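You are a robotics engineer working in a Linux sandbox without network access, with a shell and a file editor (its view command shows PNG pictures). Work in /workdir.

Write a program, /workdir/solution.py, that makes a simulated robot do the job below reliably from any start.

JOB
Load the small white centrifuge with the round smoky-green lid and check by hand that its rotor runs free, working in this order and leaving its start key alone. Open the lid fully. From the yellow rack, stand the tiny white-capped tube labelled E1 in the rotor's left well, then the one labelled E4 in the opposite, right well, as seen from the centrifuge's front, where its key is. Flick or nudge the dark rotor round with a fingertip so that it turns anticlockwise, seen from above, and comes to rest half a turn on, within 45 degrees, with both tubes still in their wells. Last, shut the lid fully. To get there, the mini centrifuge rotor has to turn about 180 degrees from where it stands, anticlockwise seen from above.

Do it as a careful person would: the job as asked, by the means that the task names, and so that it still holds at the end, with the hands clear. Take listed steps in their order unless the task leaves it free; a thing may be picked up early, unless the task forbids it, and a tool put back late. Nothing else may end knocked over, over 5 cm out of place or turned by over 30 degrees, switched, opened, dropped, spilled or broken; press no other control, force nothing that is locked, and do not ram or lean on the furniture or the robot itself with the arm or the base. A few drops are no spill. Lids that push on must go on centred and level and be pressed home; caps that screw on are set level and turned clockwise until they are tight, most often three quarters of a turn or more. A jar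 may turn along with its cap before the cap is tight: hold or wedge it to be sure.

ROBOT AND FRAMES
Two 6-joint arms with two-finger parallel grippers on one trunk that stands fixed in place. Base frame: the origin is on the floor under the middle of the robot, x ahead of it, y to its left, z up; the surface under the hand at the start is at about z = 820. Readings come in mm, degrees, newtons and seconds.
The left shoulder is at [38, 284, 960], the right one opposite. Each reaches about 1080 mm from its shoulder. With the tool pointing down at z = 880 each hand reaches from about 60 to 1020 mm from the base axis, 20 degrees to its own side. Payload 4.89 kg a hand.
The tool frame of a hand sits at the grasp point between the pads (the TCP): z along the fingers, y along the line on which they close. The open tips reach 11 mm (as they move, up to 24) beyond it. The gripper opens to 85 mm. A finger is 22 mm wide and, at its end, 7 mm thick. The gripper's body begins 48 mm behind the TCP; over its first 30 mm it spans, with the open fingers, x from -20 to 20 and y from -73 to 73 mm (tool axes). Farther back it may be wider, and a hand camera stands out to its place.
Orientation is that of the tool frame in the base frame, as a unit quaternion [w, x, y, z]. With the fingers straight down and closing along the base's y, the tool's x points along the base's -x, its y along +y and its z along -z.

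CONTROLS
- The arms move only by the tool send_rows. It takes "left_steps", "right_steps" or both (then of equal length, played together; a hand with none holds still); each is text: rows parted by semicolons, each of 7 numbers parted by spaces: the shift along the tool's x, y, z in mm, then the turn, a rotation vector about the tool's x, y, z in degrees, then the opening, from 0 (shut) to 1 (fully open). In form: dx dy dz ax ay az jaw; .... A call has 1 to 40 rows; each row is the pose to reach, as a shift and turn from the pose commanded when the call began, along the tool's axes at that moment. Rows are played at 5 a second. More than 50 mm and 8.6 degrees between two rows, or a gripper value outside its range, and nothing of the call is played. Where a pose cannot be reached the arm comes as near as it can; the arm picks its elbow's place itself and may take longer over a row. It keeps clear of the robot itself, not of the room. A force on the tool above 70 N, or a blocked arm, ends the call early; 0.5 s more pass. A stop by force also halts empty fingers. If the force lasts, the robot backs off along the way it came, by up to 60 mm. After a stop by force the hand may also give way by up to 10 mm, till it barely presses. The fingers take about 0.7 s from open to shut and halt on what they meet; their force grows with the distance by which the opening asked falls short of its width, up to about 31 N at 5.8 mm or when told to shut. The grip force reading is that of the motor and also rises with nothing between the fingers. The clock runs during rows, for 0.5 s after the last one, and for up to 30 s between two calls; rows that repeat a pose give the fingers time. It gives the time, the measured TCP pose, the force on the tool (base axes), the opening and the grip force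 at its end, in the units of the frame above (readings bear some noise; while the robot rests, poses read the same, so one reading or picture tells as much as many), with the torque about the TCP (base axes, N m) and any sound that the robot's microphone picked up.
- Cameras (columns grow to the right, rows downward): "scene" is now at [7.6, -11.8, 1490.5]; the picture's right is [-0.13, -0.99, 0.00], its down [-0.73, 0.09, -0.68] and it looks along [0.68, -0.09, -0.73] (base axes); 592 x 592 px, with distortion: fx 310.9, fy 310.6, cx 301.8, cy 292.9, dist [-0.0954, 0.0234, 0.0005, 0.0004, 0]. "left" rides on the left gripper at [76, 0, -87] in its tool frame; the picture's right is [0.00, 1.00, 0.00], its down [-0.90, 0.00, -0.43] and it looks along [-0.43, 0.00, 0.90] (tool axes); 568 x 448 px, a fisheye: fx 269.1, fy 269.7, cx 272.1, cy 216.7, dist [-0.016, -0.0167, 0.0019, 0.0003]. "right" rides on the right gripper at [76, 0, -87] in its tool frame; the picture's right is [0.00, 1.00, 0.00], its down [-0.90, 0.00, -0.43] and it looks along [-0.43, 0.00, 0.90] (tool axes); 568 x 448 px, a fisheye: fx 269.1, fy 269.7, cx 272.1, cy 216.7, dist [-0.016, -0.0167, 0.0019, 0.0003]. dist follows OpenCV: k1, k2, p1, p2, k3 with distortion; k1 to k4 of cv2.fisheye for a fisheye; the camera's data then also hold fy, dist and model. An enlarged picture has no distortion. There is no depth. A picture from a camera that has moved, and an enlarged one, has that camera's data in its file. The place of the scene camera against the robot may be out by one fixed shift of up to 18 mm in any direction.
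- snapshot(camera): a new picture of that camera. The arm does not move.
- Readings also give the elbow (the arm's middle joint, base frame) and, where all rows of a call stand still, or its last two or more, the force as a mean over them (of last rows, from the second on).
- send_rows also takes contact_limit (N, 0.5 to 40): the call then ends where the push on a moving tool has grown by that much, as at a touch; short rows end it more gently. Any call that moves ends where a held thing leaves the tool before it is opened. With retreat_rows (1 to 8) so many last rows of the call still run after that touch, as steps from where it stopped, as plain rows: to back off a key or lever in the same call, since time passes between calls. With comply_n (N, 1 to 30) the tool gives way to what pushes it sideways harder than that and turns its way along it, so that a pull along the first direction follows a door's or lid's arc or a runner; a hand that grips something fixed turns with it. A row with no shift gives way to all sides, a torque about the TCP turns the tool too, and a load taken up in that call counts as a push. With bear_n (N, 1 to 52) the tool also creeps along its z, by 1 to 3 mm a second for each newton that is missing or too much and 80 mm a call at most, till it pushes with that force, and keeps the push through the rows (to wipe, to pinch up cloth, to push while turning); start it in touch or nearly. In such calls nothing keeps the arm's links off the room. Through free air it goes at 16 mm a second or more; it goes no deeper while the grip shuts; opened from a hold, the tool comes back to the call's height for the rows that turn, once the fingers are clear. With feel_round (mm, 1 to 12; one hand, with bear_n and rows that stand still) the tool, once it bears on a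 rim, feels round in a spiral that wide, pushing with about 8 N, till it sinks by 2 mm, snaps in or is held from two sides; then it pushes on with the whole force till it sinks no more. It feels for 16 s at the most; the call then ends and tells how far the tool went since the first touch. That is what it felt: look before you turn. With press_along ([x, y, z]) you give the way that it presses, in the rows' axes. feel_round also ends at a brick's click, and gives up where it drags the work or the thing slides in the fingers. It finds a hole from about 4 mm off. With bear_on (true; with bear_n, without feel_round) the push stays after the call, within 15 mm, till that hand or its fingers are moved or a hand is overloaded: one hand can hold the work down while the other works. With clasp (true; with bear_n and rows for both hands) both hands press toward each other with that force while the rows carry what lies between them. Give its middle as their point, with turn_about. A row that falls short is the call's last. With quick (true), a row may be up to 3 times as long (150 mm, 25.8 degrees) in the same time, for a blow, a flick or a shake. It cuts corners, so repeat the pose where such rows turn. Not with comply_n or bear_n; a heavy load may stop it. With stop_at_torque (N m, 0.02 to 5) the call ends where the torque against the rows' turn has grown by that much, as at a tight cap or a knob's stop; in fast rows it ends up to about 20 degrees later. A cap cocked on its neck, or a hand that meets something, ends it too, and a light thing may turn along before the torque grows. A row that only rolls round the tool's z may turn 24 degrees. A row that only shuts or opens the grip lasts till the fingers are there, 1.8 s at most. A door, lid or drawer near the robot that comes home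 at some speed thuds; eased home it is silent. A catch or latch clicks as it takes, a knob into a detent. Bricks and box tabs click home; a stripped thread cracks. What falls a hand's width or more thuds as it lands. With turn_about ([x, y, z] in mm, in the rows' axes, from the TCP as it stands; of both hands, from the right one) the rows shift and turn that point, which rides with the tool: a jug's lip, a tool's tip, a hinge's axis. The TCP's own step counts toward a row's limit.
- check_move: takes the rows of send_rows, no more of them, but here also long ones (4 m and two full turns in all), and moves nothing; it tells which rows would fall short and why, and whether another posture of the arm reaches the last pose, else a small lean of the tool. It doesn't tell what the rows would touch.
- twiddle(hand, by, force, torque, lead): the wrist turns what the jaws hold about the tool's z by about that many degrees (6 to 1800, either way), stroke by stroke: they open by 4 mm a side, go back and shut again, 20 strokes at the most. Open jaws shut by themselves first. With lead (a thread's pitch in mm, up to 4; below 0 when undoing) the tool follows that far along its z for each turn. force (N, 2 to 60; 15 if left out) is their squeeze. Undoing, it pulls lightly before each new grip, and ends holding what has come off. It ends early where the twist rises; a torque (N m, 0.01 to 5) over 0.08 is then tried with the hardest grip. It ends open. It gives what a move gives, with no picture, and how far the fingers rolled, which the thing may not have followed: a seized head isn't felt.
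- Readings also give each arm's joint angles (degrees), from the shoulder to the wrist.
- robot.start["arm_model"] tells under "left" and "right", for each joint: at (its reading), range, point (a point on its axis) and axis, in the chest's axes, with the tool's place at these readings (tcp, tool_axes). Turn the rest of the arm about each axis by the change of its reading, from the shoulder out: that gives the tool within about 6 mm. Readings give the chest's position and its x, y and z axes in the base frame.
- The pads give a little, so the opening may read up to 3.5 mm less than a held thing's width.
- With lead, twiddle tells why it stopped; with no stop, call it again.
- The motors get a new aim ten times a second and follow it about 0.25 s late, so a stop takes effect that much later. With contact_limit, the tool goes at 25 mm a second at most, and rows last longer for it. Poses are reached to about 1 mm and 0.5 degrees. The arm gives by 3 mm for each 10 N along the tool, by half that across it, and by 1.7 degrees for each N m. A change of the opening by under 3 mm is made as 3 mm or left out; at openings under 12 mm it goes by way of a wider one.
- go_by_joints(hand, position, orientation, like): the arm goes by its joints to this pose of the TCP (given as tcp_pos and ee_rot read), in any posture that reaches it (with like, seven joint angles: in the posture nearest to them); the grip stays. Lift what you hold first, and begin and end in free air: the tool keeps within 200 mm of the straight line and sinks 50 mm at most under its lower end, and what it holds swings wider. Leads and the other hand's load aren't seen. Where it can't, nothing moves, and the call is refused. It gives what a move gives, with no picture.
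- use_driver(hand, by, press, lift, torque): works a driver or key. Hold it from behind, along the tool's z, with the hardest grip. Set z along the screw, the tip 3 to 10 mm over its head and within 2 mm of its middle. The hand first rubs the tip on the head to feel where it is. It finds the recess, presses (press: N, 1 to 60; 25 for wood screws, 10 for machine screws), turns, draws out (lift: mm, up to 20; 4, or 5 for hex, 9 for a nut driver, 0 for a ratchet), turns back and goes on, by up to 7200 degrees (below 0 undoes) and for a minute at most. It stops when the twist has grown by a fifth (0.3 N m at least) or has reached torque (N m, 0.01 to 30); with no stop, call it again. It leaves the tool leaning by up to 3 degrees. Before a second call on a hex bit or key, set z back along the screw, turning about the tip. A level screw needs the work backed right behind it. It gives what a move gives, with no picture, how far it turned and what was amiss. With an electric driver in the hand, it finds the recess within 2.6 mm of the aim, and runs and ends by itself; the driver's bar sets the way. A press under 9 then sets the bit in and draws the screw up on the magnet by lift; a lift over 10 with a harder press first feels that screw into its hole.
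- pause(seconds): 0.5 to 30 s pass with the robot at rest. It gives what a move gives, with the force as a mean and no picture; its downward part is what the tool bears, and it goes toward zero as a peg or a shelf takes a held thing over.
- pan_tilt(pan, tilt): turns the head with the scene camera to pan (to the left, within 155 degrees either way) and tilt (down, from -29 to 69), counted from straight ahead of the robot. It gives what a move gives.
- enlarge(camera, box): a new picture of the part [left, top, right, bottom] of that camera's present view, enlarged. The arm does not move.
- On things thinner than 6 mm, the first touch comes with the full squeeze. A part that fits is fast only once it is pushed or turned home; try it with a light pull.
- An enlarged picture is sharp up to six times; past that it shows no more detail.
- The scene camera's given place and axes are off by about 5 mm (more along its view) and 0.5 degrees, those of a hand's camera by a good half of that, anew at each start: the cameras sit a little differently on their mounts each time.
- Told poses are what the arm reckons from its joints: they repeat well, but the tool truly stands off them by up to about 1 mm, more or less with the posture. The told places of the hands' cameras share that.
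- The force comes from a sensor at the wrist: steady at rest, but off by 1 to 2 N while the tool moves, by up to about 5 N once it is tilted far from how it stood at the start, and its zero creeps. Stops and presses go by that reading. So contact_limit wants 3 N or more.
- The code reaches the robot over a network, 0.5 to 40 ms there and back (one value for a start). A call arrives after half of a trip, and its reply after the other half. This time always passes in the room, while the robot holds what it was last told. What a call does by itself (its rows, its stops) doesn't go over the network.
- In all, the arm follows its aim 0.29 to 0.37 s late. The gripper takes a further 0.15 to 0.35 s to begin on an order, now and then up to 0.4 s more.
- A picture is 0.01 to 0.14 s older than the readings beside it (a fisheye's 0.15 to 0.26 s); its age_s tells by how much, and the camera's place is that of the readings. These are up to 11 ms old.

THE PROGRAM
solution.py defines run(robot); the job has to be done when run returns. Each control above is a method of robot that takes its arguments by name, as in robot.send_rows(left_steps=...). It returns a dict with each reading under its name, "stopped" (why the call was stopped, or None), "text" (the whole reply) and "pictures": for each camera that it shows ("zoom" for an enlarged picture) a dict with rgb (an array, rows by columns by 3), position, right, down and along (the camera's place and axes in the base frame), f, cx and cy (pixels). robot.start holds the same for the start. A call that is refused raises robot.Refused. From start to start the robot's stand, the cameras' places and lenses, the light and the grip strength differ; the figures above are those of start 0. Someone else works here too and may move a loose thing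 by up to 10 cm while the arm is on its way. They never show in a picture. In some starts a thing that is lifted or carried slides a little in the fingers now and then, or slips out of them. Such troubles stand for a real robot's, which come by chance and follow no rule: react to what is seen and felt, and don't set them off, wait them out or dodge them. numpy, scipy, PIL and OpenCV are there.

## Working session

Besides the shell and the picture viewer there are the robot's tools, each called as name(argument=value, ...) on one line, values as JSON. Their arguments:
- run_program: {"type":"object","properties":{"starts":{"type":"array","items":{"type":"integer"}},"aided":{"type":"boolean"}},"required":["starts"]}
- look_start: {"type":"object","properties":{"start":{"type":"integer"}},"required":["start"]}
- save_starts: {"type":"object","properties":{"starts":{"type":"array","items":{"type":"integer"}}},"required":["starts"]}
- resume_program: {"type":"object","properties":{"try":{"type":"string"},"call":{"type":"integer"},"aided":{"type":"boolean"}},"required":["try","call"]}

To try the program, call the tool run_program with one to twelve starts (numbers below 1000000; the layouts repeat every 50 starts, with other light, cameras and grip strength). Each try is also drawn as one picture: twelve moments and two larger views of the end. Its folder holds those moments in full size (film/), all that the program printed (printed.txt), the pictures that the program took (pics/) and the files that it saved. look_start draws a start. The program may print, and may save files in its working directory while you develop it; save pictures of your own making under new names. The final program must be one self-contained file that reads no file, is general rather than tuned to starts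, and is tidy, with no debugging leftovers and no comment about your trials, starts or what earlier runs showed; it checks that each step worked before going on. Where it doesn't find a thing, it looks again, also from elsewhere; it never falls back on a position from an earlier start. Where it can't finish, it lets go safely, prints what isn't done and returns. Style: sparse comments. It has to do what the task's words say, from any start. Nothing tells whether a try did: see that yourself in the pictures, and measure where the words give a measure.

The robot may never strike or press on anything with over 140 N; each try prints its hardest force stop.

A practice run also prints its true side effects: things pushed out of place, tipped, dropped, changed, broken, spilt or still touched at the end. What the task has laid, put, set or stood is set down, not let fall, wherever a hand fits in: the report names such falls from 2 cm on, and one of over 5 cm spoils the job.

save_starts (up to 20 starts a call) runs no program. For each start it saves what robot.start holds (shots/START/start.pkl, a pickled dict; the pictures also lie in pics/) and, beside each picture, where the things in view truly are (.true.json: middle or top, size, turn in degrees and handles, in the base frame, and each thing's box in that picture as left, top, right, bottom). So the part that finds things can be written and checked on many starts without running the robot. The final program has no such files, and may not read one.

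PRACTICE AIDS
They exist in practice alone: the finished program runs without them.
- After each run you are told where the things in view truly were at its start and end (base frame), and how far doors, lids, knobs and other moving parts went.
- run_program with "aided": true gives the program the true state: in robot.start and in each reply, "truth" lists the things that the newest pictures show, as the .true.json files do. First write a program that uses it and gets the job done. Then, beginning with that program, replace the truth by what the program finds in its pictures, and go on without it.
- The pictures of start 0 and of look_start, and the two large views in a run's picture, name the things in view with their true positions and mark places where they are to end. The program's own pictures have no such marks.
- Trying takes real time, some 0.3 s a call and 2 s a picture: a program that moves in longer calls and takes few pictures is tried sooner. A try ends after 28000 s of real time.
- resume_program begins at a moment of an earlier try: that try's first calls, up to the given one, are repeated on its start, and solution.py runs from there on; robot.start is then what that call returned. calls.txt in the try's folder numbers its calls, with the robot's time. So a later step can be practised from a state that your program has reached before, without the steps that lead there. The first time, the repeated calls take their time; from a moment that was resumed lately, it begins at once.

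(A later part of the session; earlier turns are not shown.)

View /workdir/m.png

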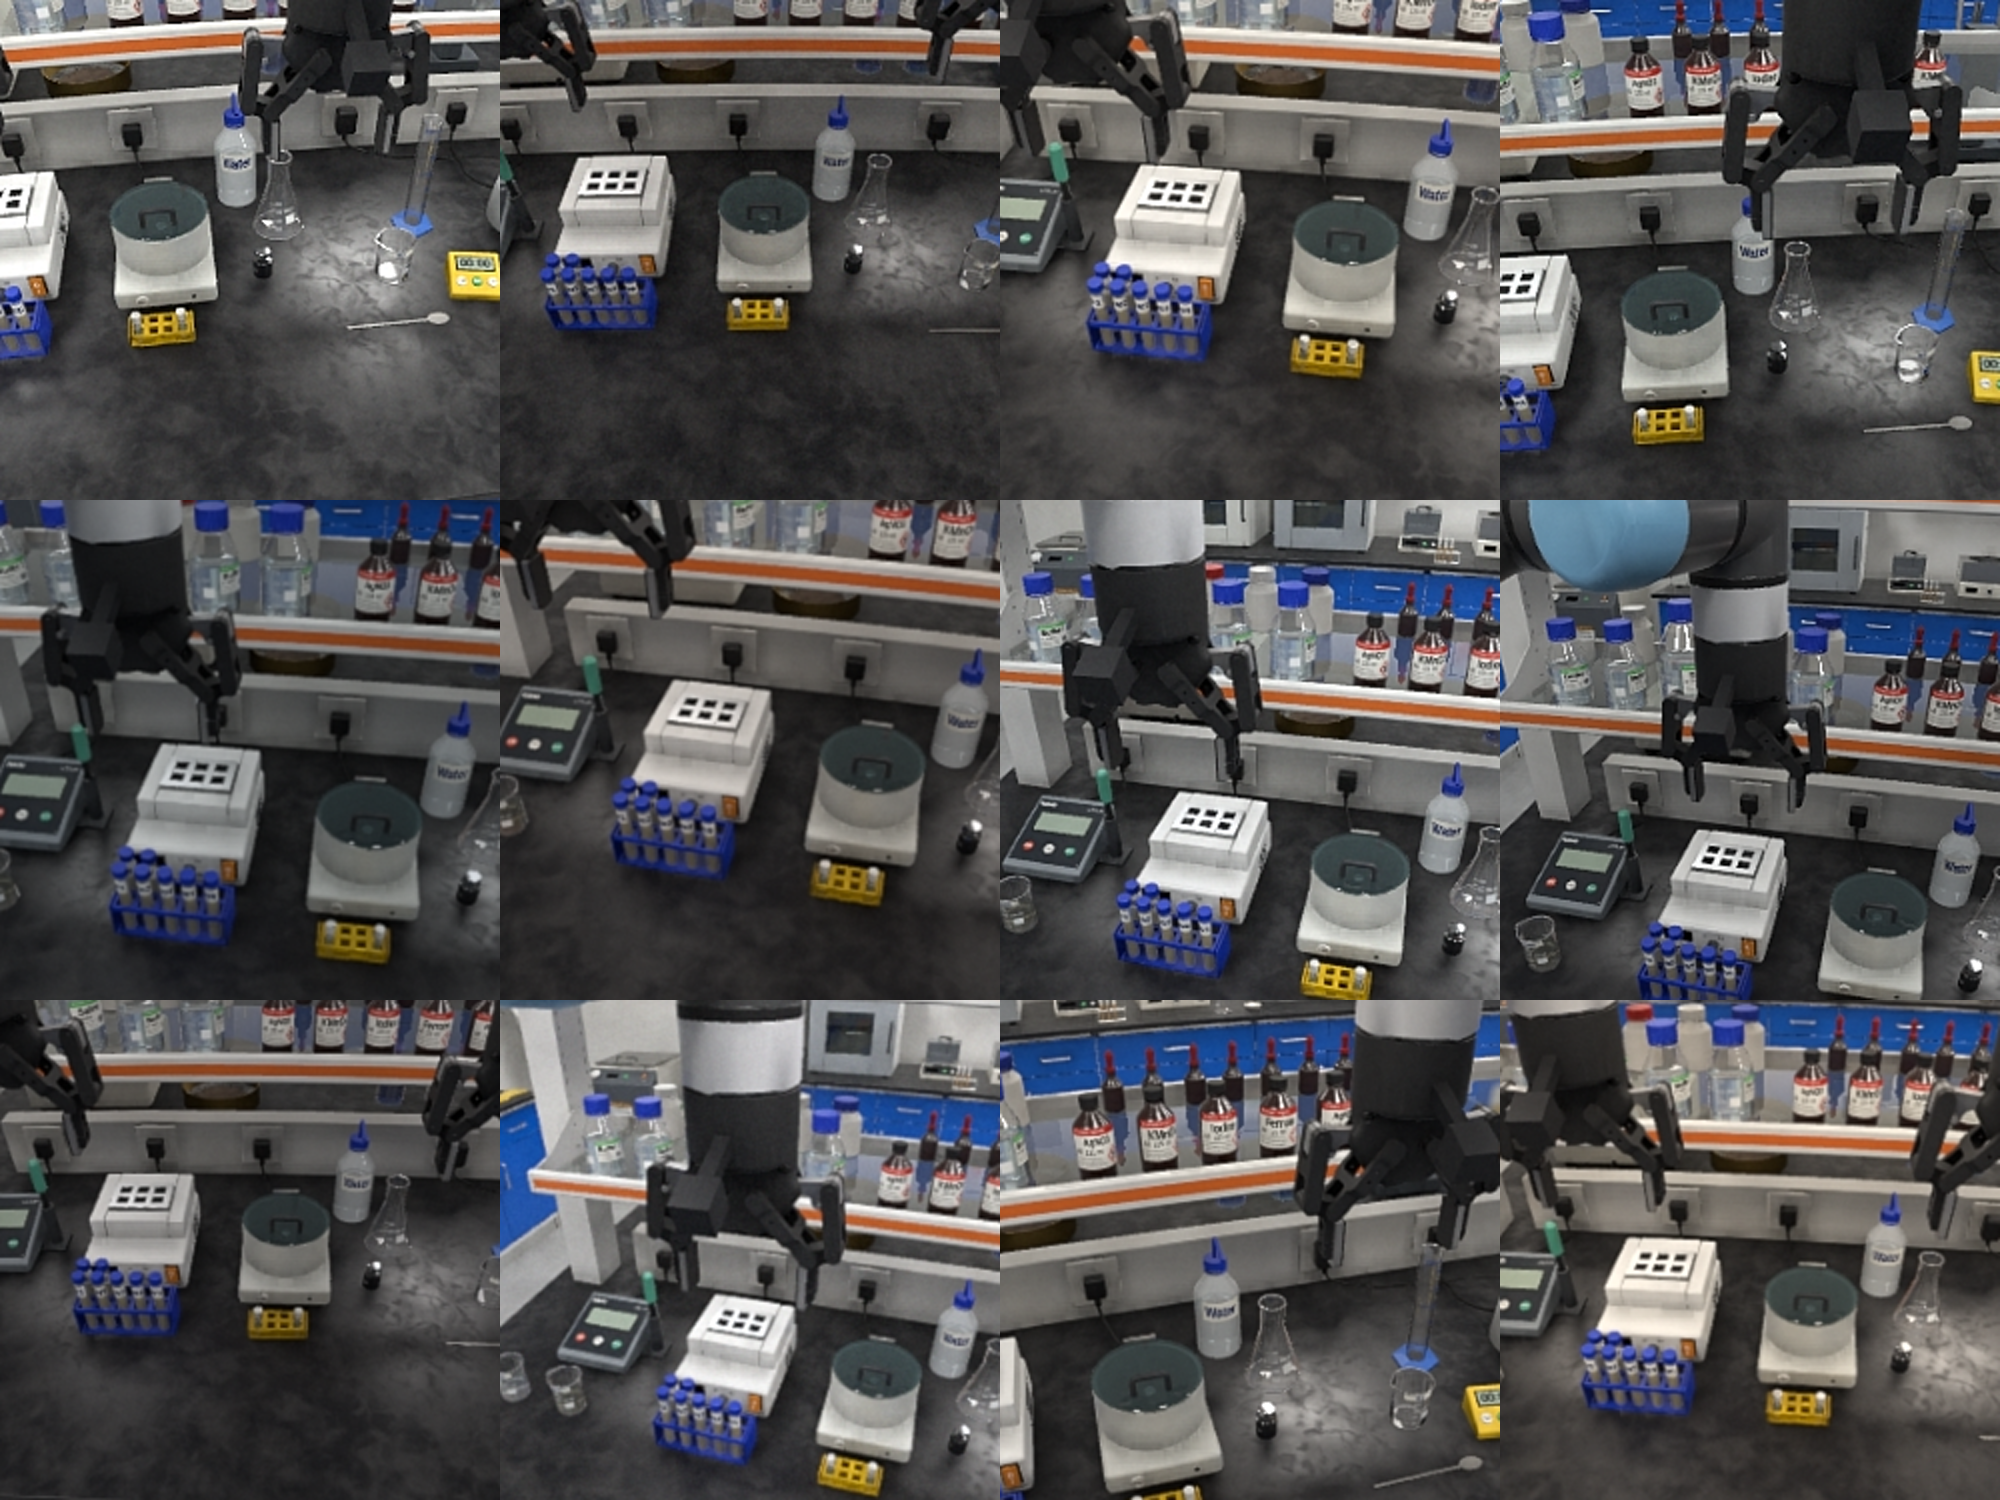

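```bash
mkdir -p /workdir/dev && cd /workdir/dev && cat > lib.py <<'EOF'
import numpy as np, cv2, pickle, time
from scipy.spatial.transform import Rotation as Rot

DOWN = np.array([[-1., 0, 0], [0, 1, 0], [0, 0, -1]])
def rot(axis, deg):
    a = np.asarray(axis, float)
    return Rot.from_rotvec(a / np.linalg.norm(a) * np.radians(deg)).as_matrix()
X, Y, Z = np.eye(3)

class Arm:
    def __init__(s, robot, hand):
        s.robot, s.hand = robot, hand
        s.read(robot.start)
        s.jaw = min(1.0, s.opening / 85)
        s.n = 0
    def read(s, r):
        h = s.hand
        s.r = r
        s.p = np.array(r[h + '_tcp_pos'], float)
        w, x, y, z = r[h + '_ee_rot']
        s.R = Rot.from_quat([x, y, z, w]).as_matrix()
        s.f = np.array(r[h + '_ft_force'], float)
        s.opening = r[h + '_opening']
        return r
    def rows(s, poses, **kw):
        out = []
        for p, R, j in poses:
            d = s.R.T @ (np.asarray(p) - s.p)
            a = np.degrees(Rot.from_matrix(s.R.T @ R).as_rotvec())
            out.append(' '.join('%.3f' % v for v in [*d, *a, j]))
        s.jaw = poses[-1][2]
        t = time.time()
        r = s.read(s.robot.send_rows(**{s.hand + '_steps': '; '.join(out)}, **kw))
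        print('rows', len(out), 'want', np.round(poses[-1][0], 1), 'got', s.p, 'ang %.2f' % np.degrees(Rot.from_matrix(s.R.T @ poses[-1][1]).magnitude()), 'f', s.f, 'open', s.opening, r[s.hand + '_finger_force'], 'stop', r['stopped'], 't', r['time_s'], [l for l in r['text'].split('\n') if 'sound' in l or 'heard' in l])
        return r
    def path(s, p0, R0, p, R, jaw, step, turn):
        rv = Rot.from_matrix(R0.T @ R).as_rotvec()
        n = int(max(1, np.ceil(np.linalg.norm(p - p0) / step), np.ceil(np.degrees(np.linalg.norm(rv)) / turn)))
        return [(p0 + (p - p0) * k / n, R0 @ Rot.from_rotvec(rv * k / n).as_matrix(), jaw) for k in range(1, n + 1)]
    def go(s, p=None, R=None, jaw=None, step=30, turn=7, hold=1, **kw):
        p = s.p if p is None else np.asarray(p, float)
        R = s.R if R is None else R
        jaw = s.jaw if jaw is None else jaw
        poses = s.path(s.p, s.R, p, R, jaw, step, turn)
        poses += poses[-1:] * hold
        for i in range(0, len(poses), 40):
            r = s.rows(poses[i:i + 40], **kw)
            if r['stopped']: break
        return r
    def save(s, name, r, cam=None):
        pic = r['pictures'][cam or s.hand]
        pickle.dump(dict(pic=pic, p=s.p, R=s.R, truth=r.get('truth')), open(name + '.pkl', 'wb'))
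        cv2.imwrite(name + '.png', pic['rgb'][..., ::-1])
        return pic
    def snap(s, name, cam=None):
        return s.save(name, s.robot.snapshot(camera=cam or s.hand), cam)
    def zoom(s, name, box, cam=None):
        return s.save(name, s.robot.enlarge(camera=cam or s.hand, box=[int(b) for b in box]), 'zoom')

def project(pic, P):
    P = np.atleast_2d(np.asarray(P, float)) - pic['position']
    c = np.stack([P @ pic['right'], P @ pic['down'], P @ pic['along']], -1)
    model = pic.get('model')
    if model == 'fisheye':
        r = np.hypot(c[..., 0], c[..., 1]) + 1e-9
        t = np.arctan2(r, c[..., 2])
        k = pic['dist']
        td = t * (1 + k[0] * t**2 + k[1] * t**4 + k[2] * t**6 + k[3] * t**8)
        x, y = c[..., 0] * td / r, c[..., 1] * td / r
    else:
        x, y = c[..., 0] / c[..., 2], c[..., 1] / c[..., 2]
        if model == 'radial':
            k1, k2, p1, p2, k3 = pic['dist']
            r2 = x * x + y * y
            g = 1 + k1 * r2 + k2 * r2**2 + k3 * r2**3
            x, y = x * g + 2 * p1 * x * y + p2 * (r2 + 2 * x * x), y * g + p1 * (r2 + 2 * y * y) + 2 * p2 * x * y
    return np.stack([pic['f'] * x + pic['cx'], pic.get('fy', pic['f']) * y + pic['cy']], -1)

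def box_at(pic, P, half):
    u, v = project(pic, P)[0]
    return [u - half, v - half, u + half, v + half]
EOF
cat > e1.py <<'EOF'
def run(robot):
    s = robot.start
    print(s.get('truth'))
    a = Arm(robot, 'right')
    C = np.array([761., 50, 935])
    r = robot.enlarge(camera='scene', box=[int(v) for v in box_at(s['pictures']['scene'], C + [-50, 0, -30], 55)])
    print(r['text']); print({k: v for k, v in r['pictures']['zoom'].items() if k != 'rgb'}, r['pictures']['zoom']['rgb'].shape)
    a.save('s_zoom', r, 'zoom')
    l = Arm(robot, 'left')
    r = l.go([400, 350, 1215])
    print(r['text'], r.keys(), r['pictures'].keys())
    a.read(r)
    a.go([600, 50, 1100], DOWN)
    r = a.go([730, 50, 1040], DOWN)
    print(r['text'], r.keys(), r['pictures'].keys())
    pic = a.snap('top')
    a.zoom('top_z', box_at(pic, C, 130))
    a.snap('scene1', 'scene')
    a.go([600, 60, 1040], DOWN)
    a.go([600, 60, 930], DOWN)
    pic = a.snap('rack')
    a.zoom('rack_z', box_at(pic, [615, 60, 850], 90))
    a.go([540, 60, 930], DOWN)
    R = rot(Y, -45) @ DOWN
    a.go([540, 60, 900], R)
    pic = a.snap('front')
    a.zoom('front_z', box_at(pic, [615, 60, 850], 90))
    a.zoom('front_z2', box_at(pic, [740, 50, 920], 110))
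    a.go([540, 60, 1000], R)
    pic = a.snap('front2')
    a.zoom('front2_z', box_at(pic, [740, 50, 920], 110))
    print(a.r['text'])
EOF
cat lib.py e1.py > ../solution.py
```

```text
(no output)
```

run_program(starts=[0], aided=true)

```text
start 0: the program ran to its end; ended at 16 s after 19 calls; force stops 0; side effects: none; picture: runs/004_start0/film.png
truly, at the start (base frame, mm): mini centrifuge lid middle [761.0, 50.0, 935.0], turned to -0.0 degrees (shut 0.0, open 100.0); micro tube middle [610.0, 91.0, 849.0], turned -84.0 degrees; micro tube middle [610.0, 29.0, 849.0], turned -104.0 degrees; sample tube middle [616.0, 242.0, 879.0], turned -100.0 degrees; sample tube middle [616.0, 271.0, 879.0], turned -92.0 degrees; sample tube middle [616.0, 300.0, 879.0], turned -75.0 degrees; sample tube middle [616.0, 329.0, 879.0], turned -74.0 degrees; sample tube middle [645.0, 329.0, 879.0], turned -102.0 degrees; sample tube middle [616.0, 358.0, 879.0], turned -115.0 degrees; sample tube middle [645.0, 358.0, 879.0], turned -101.0 degrees; block heater power switch middle [694.0, 236.0, 866.0], turned to -7.0 degrees (shut -7.0, open 7.0); tube rack middle [630.0, 300.0, 847.0], turned -90.0 degrees; block heater setpoint dial middle [691.0, 292.0, 862.0], turned to 0.0 degrees (shut 0.0, open 270.0); micro tube rack middle [620.0, 60.0, 831.0], turned -90.0 degrees; lab bottle middle [950.0, 191.0, 1206.0], turned -71.0 degrees; lab bottle middle [949.0, 290.0, 1206.0], turned -89.0 degrees
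truly, at the end (base frame, mm): mini centrifuge lid middle [761.0, 50.0, 935.0], turned to -0.0 degrees (shut 0.0, open 100.0); micro tube middle [610.0, 91.0, 849.0], turned -84.0 degrees; micro tube middle [610.0, 29.0, 849.0], turned -104.0 degrees; micro tube rack middle [620.0, 60.0, 831.0], turned -90.0 degrees; mini centrifuge start key middle [663.0, 85.0, 847.0], slid to -0.0 (shut 0.0, open 2.0); sample tube middle [616.0, 242.0, 879.0], turned -100.0 degrees; sample tube middle [616.0, 271.0, 879.0], turned -92.0 degrees; mini centrifuge middle [758.0, 50.0, 874.0], turned -90.0 degrees; block heater power switch middle [694.0, 236.0, 866.0], turned to -7.0 degrees (shut -7.0, open 7.0); sample tube middle [616.0, 300.0, 879.0], turned -75.0 degrees; test weight middle [730.0, -100.0, 843.0], turned 180.0 degrees; tube rack middle [630.0, 300.0, 847.0], turned -90.0 degrees; sample tube middle [616.0, 329.0, 879.0], turned -74.0 degrees; block heater setpoint dial middle [691.0, 292.0, 862.0], turned to 0.0 degrees (shut 0.0, open 270.0); sample tube middle [645.0, 329.0, 879.0], turned -102.0 degrees; sample tube middle [616.0, 358.0, 879.0], turned -115.0 degrees
truly, parts that move: mini centrifuge lid turns from 0 (shut) to 100 (open) degrees: -0 at the start, -0 to -0 on the way, -0 at the end; block heater power switch turns from -7 (shut) to 7 (open) degrees: -7 at the start, -7 to -7 on the way, -7 at the end; block heater setpoint dial turns from 0 (shut) to 270 (open) degrees: 0 at the start, 0 to 0 on the way, 0 at the end; mini centrifuge start key slides from 0 (shut) to 2 (open) mm: -0 at the start, -0 to -0 on the way, -0 at the end; middle island cupboard left drawer slides from 0 (shut) to 390 (open) mm: 0 at the start, 0 to 0 on the way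, 0 at the end
ce: [0.0, 0.0, 0.2]
left_ft_torque: [0.0, -0.01, 0.0]
left_opening: 85.1
left_finger_force: 0.0
left_joint angles: [-11.1, -21.9, 0.0, 96.7, 74.9, 90.0, -11.1]
left_elbow: [-94.0, 382.9, 1354.0]
right_tcp_pos: [729.9, 49.5, 1040.2]
right_ee_rot: [0.0, 0.0, 1.0, 0.0]
right_ft_force: [-0.3, 0.3, -0.6]
right_ft_torque: [-0.04, -0.06, 0.02]
right_opening: 85.1
right_finger_force: 0.1
right_joint angles: [25.6, 48.2, 0.0, 36.2, 84.3, 90.0, 25.6]
right_elbow: [343.1, -276.8, 1243.0]
right joints allow a turn about the tool's z of: [150.0, -200.0]
chest position: [0.1, -0.0, 960.0]
chest axes: [[1.0, 0.0, 0.0], [0.0, 1.0, 0.0], [0.0, 0.0, 1.0]]
head pan, tilt: [-7.2, 47.0] dict_keys(['stopped', 'text', 'time_s', 'left_tcp_pos', 'left_ee_rot', 'left_ft_force', 'left_ft_torque', 'left_opening', 'left_finger_force', 'left_joint angles', 'left_elbow', 'right_tcp_pos', 'right_ee_rot', 'right_ft_force', 'right_ft_torque', 'right_opening', 'right_finger_force', 'right_joint angles', 'right_elbow', "right joints allow a turn about the tool's z of", 'chest position', 'chest axes', 'head pan, tilt', 'truth', 'pictures']) dict_keys([])
rows 6 want [ 600.   60. 1040.] got [ 600.1   60.  1040.7] ang 0.20 f [ 1.   0.1 -0.2] open 85.1 0.1 stop None t 8.8 []
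rows 5 want [600.  60. 930.] got [600.3  60.3 929.8] ang 0.11 f [ 0.2 -0.4 -0.2] open 85.1 0.1 stop None t 10.5 []
rows 4 want [540.  60. 930.] got [539.4  59.9 930.1] ang 0.16 f [ 0.5 -0.1 -0.6] open 85.1 0.1 stop None t 12.0 []
rows 8 want [540.  60. 900.] got [540.   59.1 900.3] ang 0.40 f [-2.9  0.3  1.4] open 85.1 0.0 stop None t 14.2 []
rows 5 want [ 540.   60. 1000.] got [540.   60.3 999.5] ang 0.27 f [-3.   0.2  0.9] open 85.1 0.1 stop None t 16.1 []
time_s: 16.1
left_tcp_pos: [399.6, 350.0, 1214.8]
left_ee_rot: [0.0, 0.0, 1.0, 0.0]
left_ft_force: [-0.2, 0.1, -0.1]
left_ft_torque: [0.0, -0.03, 0.0]
left_opening: 85.1
left_finger_force: 0.0
left_joint angles: [-11.1, -21.9, 0.0, 96.7, 74.8, 90.0, -11.1]
left_elbow: [-94.0, 382.9, 1354.0]
right_tcp_pos: [540.0, 60.3, 999.5]
right_ee_rot: [0.382, -0.001, 0.924, 0.002]
right_ft_force: [-3.0, 0.2, 0.9]
right_ft_torque: [0.03, -0.22, 0.03]
right_opening: 85.1
right_finger_force: 0.1
right_joint angles: [43.6, 22.7, 0.0, 105.1, 163.7, 119.0, 34.0]
right_elbow: [174.0, -302.1, 1352.0]
right joints allow a turn about the tool's z of: [140.0, -210.0]
chest position: [0.1, -0.0, 960.0]
chest axes: [[1.0, 0.0, 0.0], [0.0, 1.0, 0.0], [0.0, 0.0, 1.0]]
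head pan, tilt: [-7.2, 47.0]
```

```bash
cd /workdir/runs/004_start0; ls . pics film; head -c 5000 printed.txt; cat calls.txt | cut -c1-200
```

```text
.:
calls.txt
film
film.png
front.pkl
front.png
front2.pkl
front2.png
front2_z.pkl
front2_z.png
front_z.pkl
front_z.png
front_z2.pkl
front_z2.png
pics
printed.txt
rack.pkl
rack.png
rack_z.pkl
rack_z.png
s_zoom.pkl
s_zoom.png
scene1.pkl
scene1.png
solution.py
top.pkl
top.png
top_z.pkl
top_z.png

film:
00_0s.png
01_0s.png
02_7s.png
03_7s.png
04_7s.png
05_7s.png
06_7s.png
07_12s.png
08_12s.png
09_12s.png
10_16s.png
11_16s.png

pics:
000_left.json
000_left.png
000_right.json
000_right.png
000_scene.json
000_scene.png
001_zoom.json
001_zoom.png
006_right.json
006_right.png
007_zoom.json
007_zoom.png
008_scene.json
008_scene.png
011_right.json
011_right.png
012_zoom.json
012_zoom.png
016_right.json
016_right.png
017_zoom.json
017_zoom.png
018_zoom.json
018_zoom.png
020_right.json
020_right.png
021_zoom.json
021_zoom.png
[{'name': 'mini centrifuge lid', 'centre': [761.0, 50.0, 935.0], 'handles': [[725.0, 50.0, 961.0]], 'moves': 'turns', 'axis': [0.0, 1.0, 0.0], 'pivot': [843.0, 50.0, 932.0], 'now': -0.0, 'shut_open': [0.0, 100.0]}, {'name': 'micro tube', 'centre': [610.0, 91.0, 849.0], 'size': [13.0, 13.0, 51.0], 'yaw': -84.0, 'tilt': 0, 'foot_top_z': [824.0, 875.0]}, {'name': 'micro tube', 'centre': [610.0, 29.0, 849.0], 'size': [13.0, 13.0, 51.0], 'yaw': -104.0, 'tilt': 0, 'foot_top_z': [824.0, 875.0]}, {'name': 'sample tube', 'centre': [616.0, 242.0, 879.0], 'size': [20.0, 20.0, 111.0], 'yaw': -100.0, 'tilt': 0, 'foot_top_z': [824.0, 935.0]}, {'name': 'sample tube', 'centre': [616.0, 271.0, 879.0], 'size': [20.0, 20.0, 111.0], 'yaw': -92.0, 'tilt': 0, 'foot_top_z': [824.0, 935.0]}, {'name': 'sample tube', 'centre': [616.0, 300.0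, 879.0], 'size': [20.0, 20.0, 111.0], 'yaw': -75.0, 'tilt': 0, 'foot_top_z': [824.0, 935.0]}, {'name': 'sample tube', 'centre': [616.0, 329.0, 879.0], 'size': [20.0, 20.0, 111.0], 'yaw': -74.0, 'tilt': 0, 'foot_top_z': [824.0, 935.0]}, {'name': 'sample tube', 'centre': [645.0, 329.0, 879.0], 'size': [20.0, 20.0, 111.0], 'yaw': -102.0, 'tilt': 0, 'foot_top_z': [824.0, 935.0]}, {'name': 'sample tube', 'centre': [616.0, 358.0, 879.0], 'size': [20.0, 20.0, 111.0], 'yaw': -115.0, 'tilt': 0, 'foot_top_z': [824.0, 935.0]}, {'name': 'sample tube', 'centre': [645.0, 358.0, 879.0], 'size': [20.0, 20.0, 111.0], 'yaw': -101.0, 'tilt': 0, 'foot_top_z': [824.0, 935.0]}, {'name': 'block heater power switch', 'centre': [694.0, 236.0, 866.0], 'handles': [[691.0, 236.0, 856.0]], 'moves': 'turns', 'axis': [0.0, -1.0, 0.0], 'pivot': [696.0, 236.0, 866.0], 'now': -7.0, 'shut_open': [-7.0, 7.0]}, {'name': 'tube rack', 'centre': [630.0, 300.0, 847.0], 'size': [155.0, 58.0, 55.0], 'yaw': -90.0, 'tilt': 0, 'foot_top_z': [820.0, 875.0]}, {'name': 'block heater setpoint dial', 'centre': [691.0, 292.0, 862.0], 'handles': [[691.0, 292.0, 862.0]], 'moves': 'turns', 'axis': [1.0, 0.0, 0.0], 'pivot': [700.0, 292.0, 862.0], 'now': 0.0, 'shut_open': [0.0, 270.0]}, {'name': 'micro tube rack', 'centre': [620.0, 60.0, 831.0], 'size': [92.0, 41.0, 22.0], 'yaw': -90.0, 'tilt': 0, 'foot_top_z': [820.0, 842.0]}, {'name': 'lab bottle', 'centre': [950.0, 191.0, 1206.0], 'size': [70.0, 70.0, 142.0], 'yaw': -71.0, 'tilt': 0, 'foot_top_z': [1135.0, 1277.0]}, {'name': 'lab bottle', 'centre': [949.0, 290.0, 1206.0], 'size': [70.0, 70.0, 142.0], 'yaw': -89.0, 'tilt': 0, 'foot_top_z': [1135.0, 1277.0]}]
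5.28 times; it has an f, cx and cy of its own
{'position': array([   7.7,  -11.8, 1490.5]), 'right': array([-0.1251, -0.9921,  0.    ]), 'down': array([-0.7253,  0.0914, -0.6824]), 'along': array([ 0.677 , -0.0853, -0.731 ]), 'f': 1640.2, 'cx': 575.0, 'cy': 495.1, 'age_s': 0.048} (592, 592, 3)
rows 8 want [ 400.  350. 1215.] got [ 399.5  350.1 1214.8] ang 0.00 f [0.3 0.  0.4] open 85.1 0.1 stop None t 2.3 []
time_s: 2.3
left_tcp_pos: [399.5, 350.1, 1214.8]
left_ee_rot: [0.0, 0.0, 1.0, 0.0]
left_ft_force: [0.3, 0.0, 0.4]
left_ft_torque: [0.0, 0.03, 0.01]
left_opening: 85.1
left_finger_force: 0.1
left_joint angles: [-11.1, -21.9, 0.0, 96.8, 74.9, 90.0, -11.2]
left_elbow: [-94.2, 382.1, 1353.8]
right_tcp_pos: [458.7, -121.3, 1212.2]
right_ee_rot: [0.0, 0.0, 1.0, 0.0]
right_ft_force: [-0.2, -0.1, -0.3]
right_ft_torque: [0.01, -0.03, 0.01]
right_opening: 85.1
right_finger_force: 0.1
right_joint angles: [21.2, -0.9, 0.0, 80.7, 79.9, 90.0, 21.3]
right_elbow: [52.0, -416.0, 1385.1]
left joints allow a turn about the tool's z of: [160.0, -180.0]
chest position: [0.1, -0.0, 960.0]
chest axes: [[1.0, 0.0001, 0.0], [-0.0001, 1.0, 0.0], [0.0, 0.0, 1.0]]
head pan, tilt: [-7.2, 47.0] dict_keys(['stopped', 'text', 'time_s', 'left_tcp_pos', 'left_ee_rot', 'left_ft_force', 'left_ft_torque', 'left_opening', 'left_finger_force', 'left_joint angles', 'left_elbow', 'right_tcp_pos', 'right_ee_rot', 'right_ft_force', 'right_ft_torque', 'right_opening', 'right_finger_force', 'right_joint angles', 'right_elbow', "left joints allow a turn about the tool's z of", 'chest position', 'chest axes', 'head pan, tilt', 'truth', 'pictures']) dict_keys([])
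rows 10 want [ 600.   50. 1100.] got [ 600.    50.7 1099.8] ang 0.00 f [ 0.3 -0.3  0.1] open 85.1 0.0 stop None t 5.0 []
rows 6 want [ 730.   50. 1040.] got [ 729.9   49.5 1040.2] ang 0.00 f [-0.3  0.3 -0.6] open 85.1 0.1 stop None t 6.8 []
time_s: 6.8
left_tcp_pos: [399.7, 350.0, 1214.8]
left_ee_rot: [0.0, 0.0, 1.0, 0.0]
left_ft_force: [0.0, 0.0, 0.2]
left_ft_torque: [0.0, -0.01, 0.0]
left_opening: 85.1
left_finger_force: 0.0
left_joint angles: [-11.1, -21.9, 0.0, 96.7, 74.9, 90.0, -11.1]
left_elbow: [-94.0, 382.9, 1354.0]
right_tcp_pos: [729.9, 49.5, 1040.2]
right_ee_rot: [0.0, 0.0, 1.0, 0.0]
right_ft_force: [-0.3, 0.3, -0.6]
right_ft_torque: [-0.04, -0.06, 0.02]
right_opening: 85.1
right_finger_force: 0.1
right_joint angles: [25.6, 48.2, 0.0, 36.2, 84.3, 90.0, 25.6]
right_elbow: [343.1, -276.8, 1243.0]
right joints allow a turn1 0.1 s enlarge
2 2.3 s send_rows
3 5.0 s send_rows
4 6.8 s send_rows
5 6.8 s snapshot
6 6.9 s enlarge
7 7.0 s snapshot
8 8.8 s send_rows
9 10.5 s send_rows
10 10.5 s snapshot
11 10.6 s enlarge
12 12.0 s send_rows
13 14.2 s send_rows
14 14.3 s snapshot
15 14.3 s enlarge
16 14.4 s enlarge
17 16.1 s send_rows
18 16.1 s snapshot
19 16.2 s enlarge
```

View /workdir/runs/004_start0/film.png

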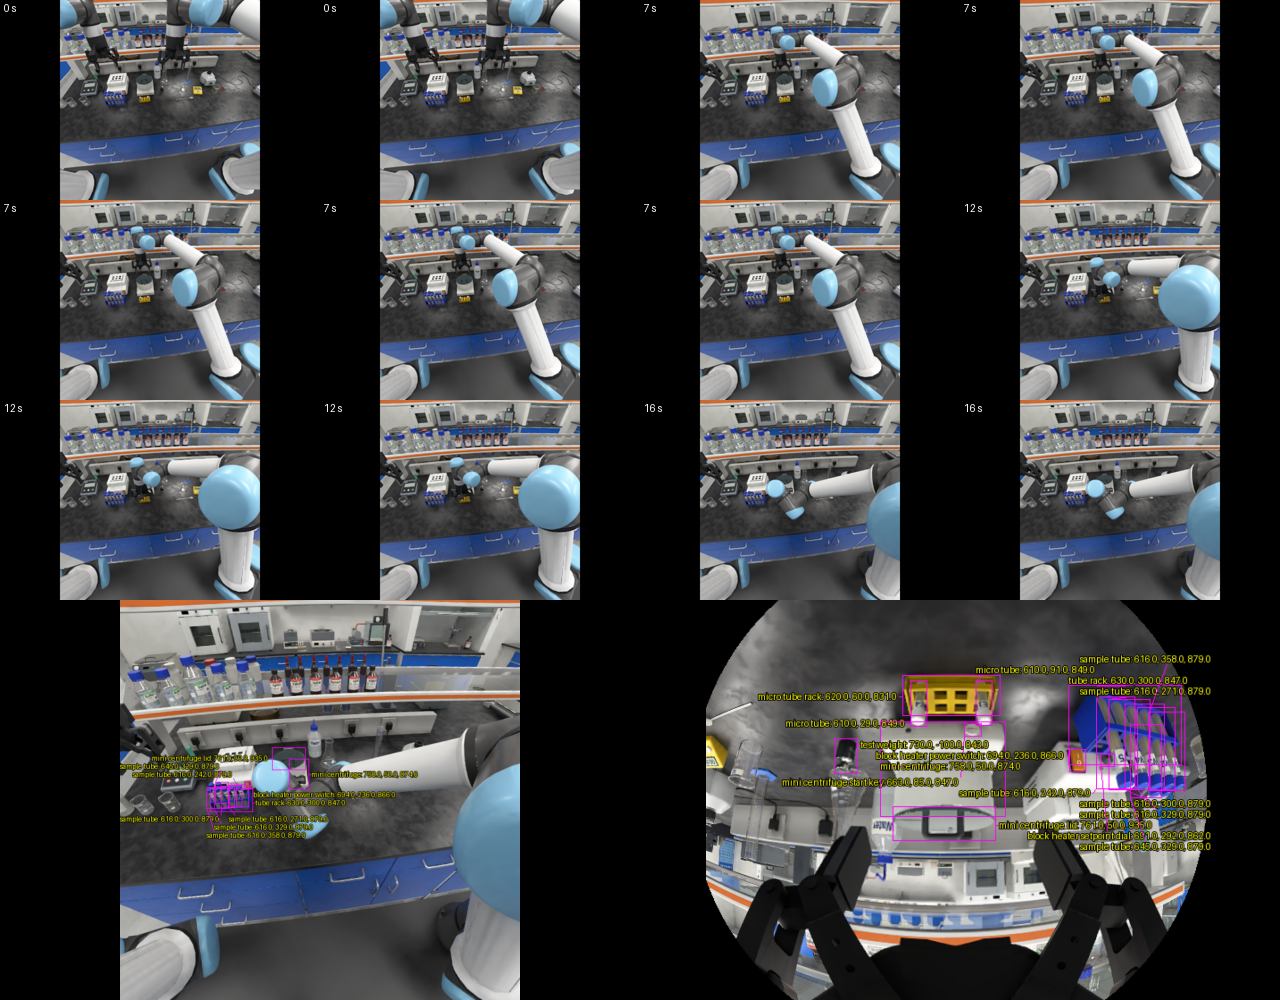

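```bash
cd /workdir/dev; cat > mont.py <<'EOF'
import sys,cv2,numpy as np
def mont(files,out,cols=3,h=None,rot=True):
    ims=[]
    for f in files:
        im=cv2.imread(f) if isinstance(f,str) else f
        if h: im=cv2.resize(im,(int(im.shape[1]*h/im.shape[0]),h),interpolation=cv2.INTER_CUBIC)
        im=im.copy()
        if isinstance(f,str): cv2.putText(im,f.split('/')[-1],(5,15),0,0.5,(0,255,255),1)
        ims.append(im)
    H=max(i.shape[0] for i in ims);W=max(i.shape[1] for i in ims)
    rows=(len(ims)+cols-1)//cols
    M=np.zeros((H*rows,W*cols,3),np.uint8)
    for k,i in enumerate(ims): M[k//cols*H:k//cols*H+i.shape[0],k%cols*W:k%cols*W+i.shape[1]]=i
    cv2.imwrite(out,M)
if __name__=='__main__':
    mont(sys.argv[2:],'/workdir/m.png',int(sys.argv[1]))
EOF
cd ../runs/004_start0; python3 ../../dev/mont.py 3 s_zoom.png top.png top_z.png rack.png rack_z.png front.png front_z.png front_z2.png front2_z.png
```

```text
(no output)
```

View /workdir/m.png

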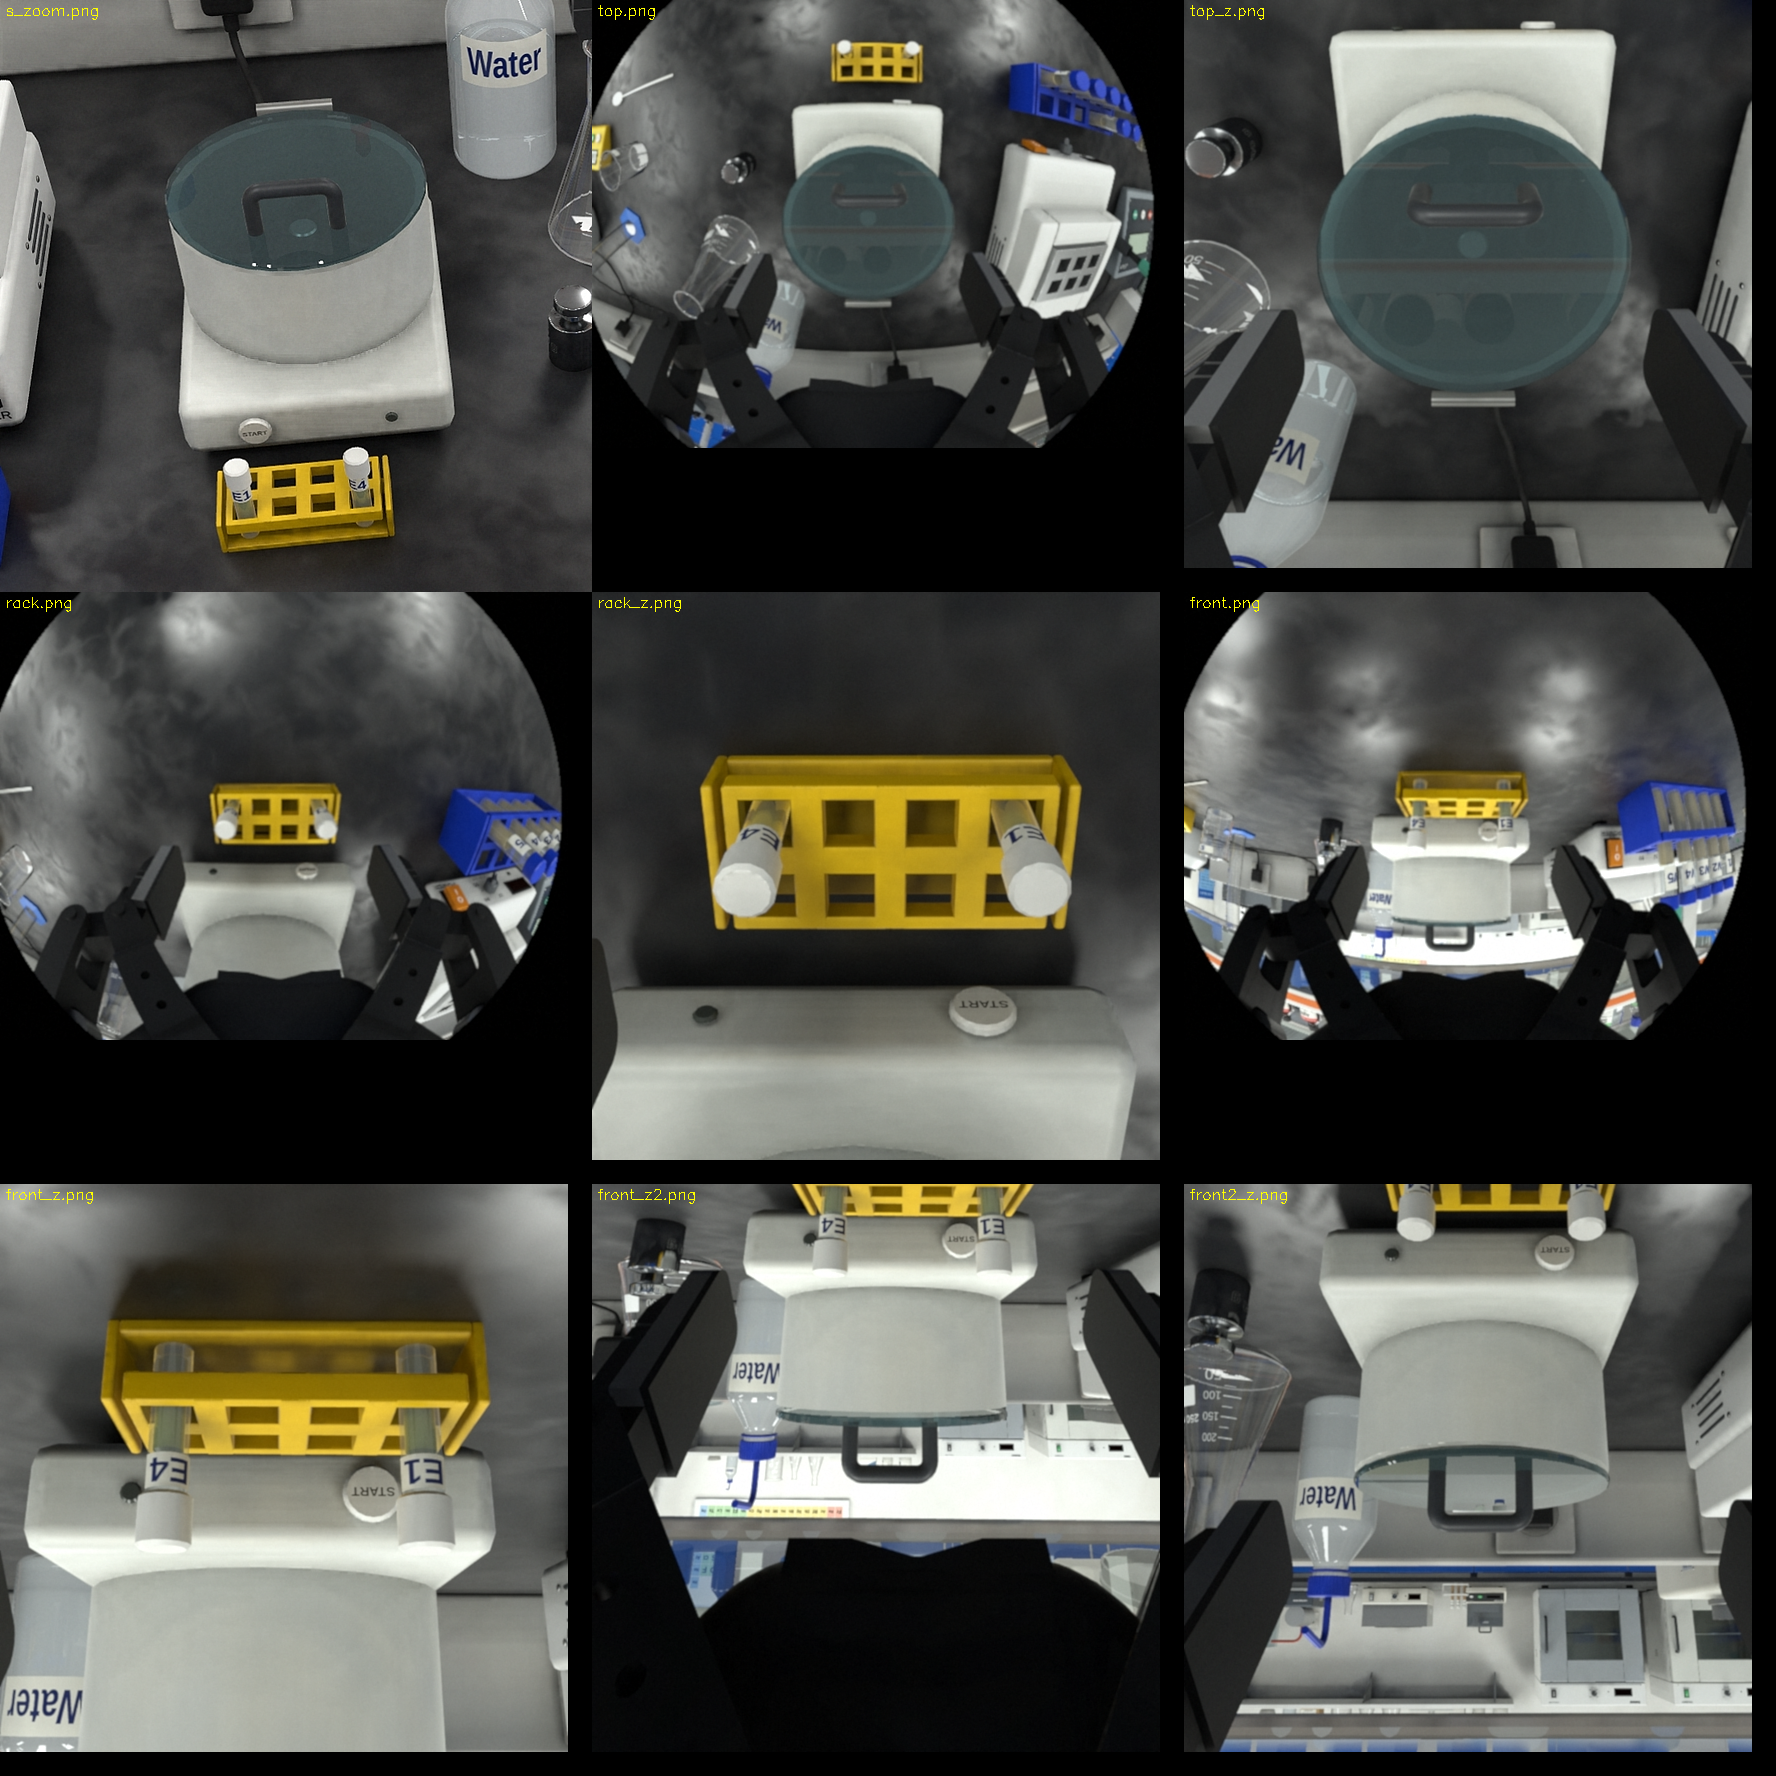

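```bash
cd /workdir/dev; cat > geo.py <<'EOF'
from lib import *
def rays(pic, uv):
    uv=np.atleast_2d(np.asarray(uv,float))
    K=np.array([[pic['f'],0,pic['cx']],[0,pic.get('fy',pic['f']),pic['cy']],[0,0,1]])
    m=pic.get('model')
    if m=='fisheye':
        x=(uv[:,0]-pic['cx'])/pic['f'];y=(uv[:,1]-pic['cy'])/pic['fy']
        td=np.hypot(x,y)+1e-9;t=td.copy();k=pic['dist']
        for _ in range(20): t=td/(1+k[0]*t**2+k[1]*t**4+k[2]*t**6+k[3]*t**8)
        c=np.c_[x/td*np.sin(t),y/td*np.sin(t),np.cos(t)]
    else:
        xy=cv2.undistortPoints(uv[:,None],K,np.array(pic['dist']) if m=='radial' else None)[:,0]
        c=np.c_[xy,np.ones(len(xy))]
    d=c@np.array([pic['right'],pic['down'],pic['along']])
    return d/np.linalg.norm(d,axis=1)[:,None]
def hit(pic,uv,val,ax=2):
    d=rays(pic,uv);p=np.array(pic['position'])
    return p+d*((val-p[ax])/d[:,ax])[:,None]
def tri(obs):
    A=np.zeros((3,3));b=np.zeros(3)
    for pic,uv in obs:
        d=rays(pic,uv)[0];M=np.eye(3)-np.outer(d,d);A+=M;b+=M@pic['position']
    return np.linalg.solve(A,b)
def L(f): return pickle.load(open(f,'rb'))['pic']
def ortho(pic,c,half,res,z,u=-Y,v=-X):
    g=np.arange(-half,half+1e-6,res)
    a,b=np.meshgrid(g,g)
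    P=np.array([c[0],c[1],z])+a[...,None]*u+b[...,None]*v
    uv=project(pic,P.reshape(-1,3)).reshape(*a.shape,2).astype(np.float32)
    return cv2.remap(pic['rgb'],uv[...,0],uv[...,1],cv2.INTER_CUBIC)
EOF
python3 -c "
from geo import *
s0=pickle.load(open('../shots/0/start.pkl','rb'))['pictures']['scene']
s1=pickle.load(open('../shots/1/start.pkl','rb'))['pictures']['scene']
f=L('../runs/004_start0/front2.pkl')
cv2.imwrite('../m.png',np.hstack([cv2.resize(s0['rgb'][100:250,180:330,::-1],None,fx=6,fy=6,interpolation=cv2.INTER_CUBIC),cv2.resize(f['rgb'][298:448,200:350,::-1],None,fx=6,fy=6,interpolation=cv2.INTER_CUBIC)]))
t=L('../runs/004_start0/top_z.pkl')
print(t['position'])
print('lid edge',hit(t,[(134,250),(447,250),(290,115),(290,391)],937))
print('handle',hit(t,[(224,212),(360,212),(290,205),(290,224)],961))
print('hinge',hit(t,[(248,399),(331,399)],932))
print('hub',[hit(t,[(289,244),(275,244),(303,244)],z) for z in (900,910,920)])
f=L('../runs/004_start0/front_z2.pkl')
print('handle',hit(f,[(250,260),(345,260),(298,298),(298,279),(298,240)],725,0))
"

```

```text
[ 653.3   49.2 1127.2]
lid edge [[748.84523045 -17.36755494 937.        ]
 [748.93711815 123.94230234 937.        ]
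 [688.99132549  52.62121316 937.        ]
 [832.19080071  53.66784472 937.        ]]
handle [[720.66721077  27.39538254 961.        ]
 [720.70028638  79.03228    961.        ]
 [717.84042636  52.43328638 961.        ]
 [725.64932324  52.49036088 961.        ]]
hinge [[842.6043728   30.85106961 932.        ]
 [842.63601991  76.25670893 932.        ]]
hub [array([[763.8873446 ,  53.24742172, 900.        ],
       [763.88247706,  45.74357233, 900.        ],
       [763.89221218,  60.75132067, 900.        ]]), array([[759.01994387,  53.06927816, 910.        ],
       [759.01529057,  45.89570383, 910.        ],
       [759.02459721,  60.24289987, 910.        ]]), array([[754.15254314,  52.8911346 , 920.        ],
       [754.14810408,  46.04783533, 920.        ],
       [754.15698223,  59.73447907, 920.        ]])]
handle [[725.          26.27800769 946.40066458]
 [725.          79.50194796 946.04356759]
 [725.          53.44100883 964.91848993]
 [725.          53.30540064 955.67954252]
 [725.          53.01678603 936.01631197]]
```

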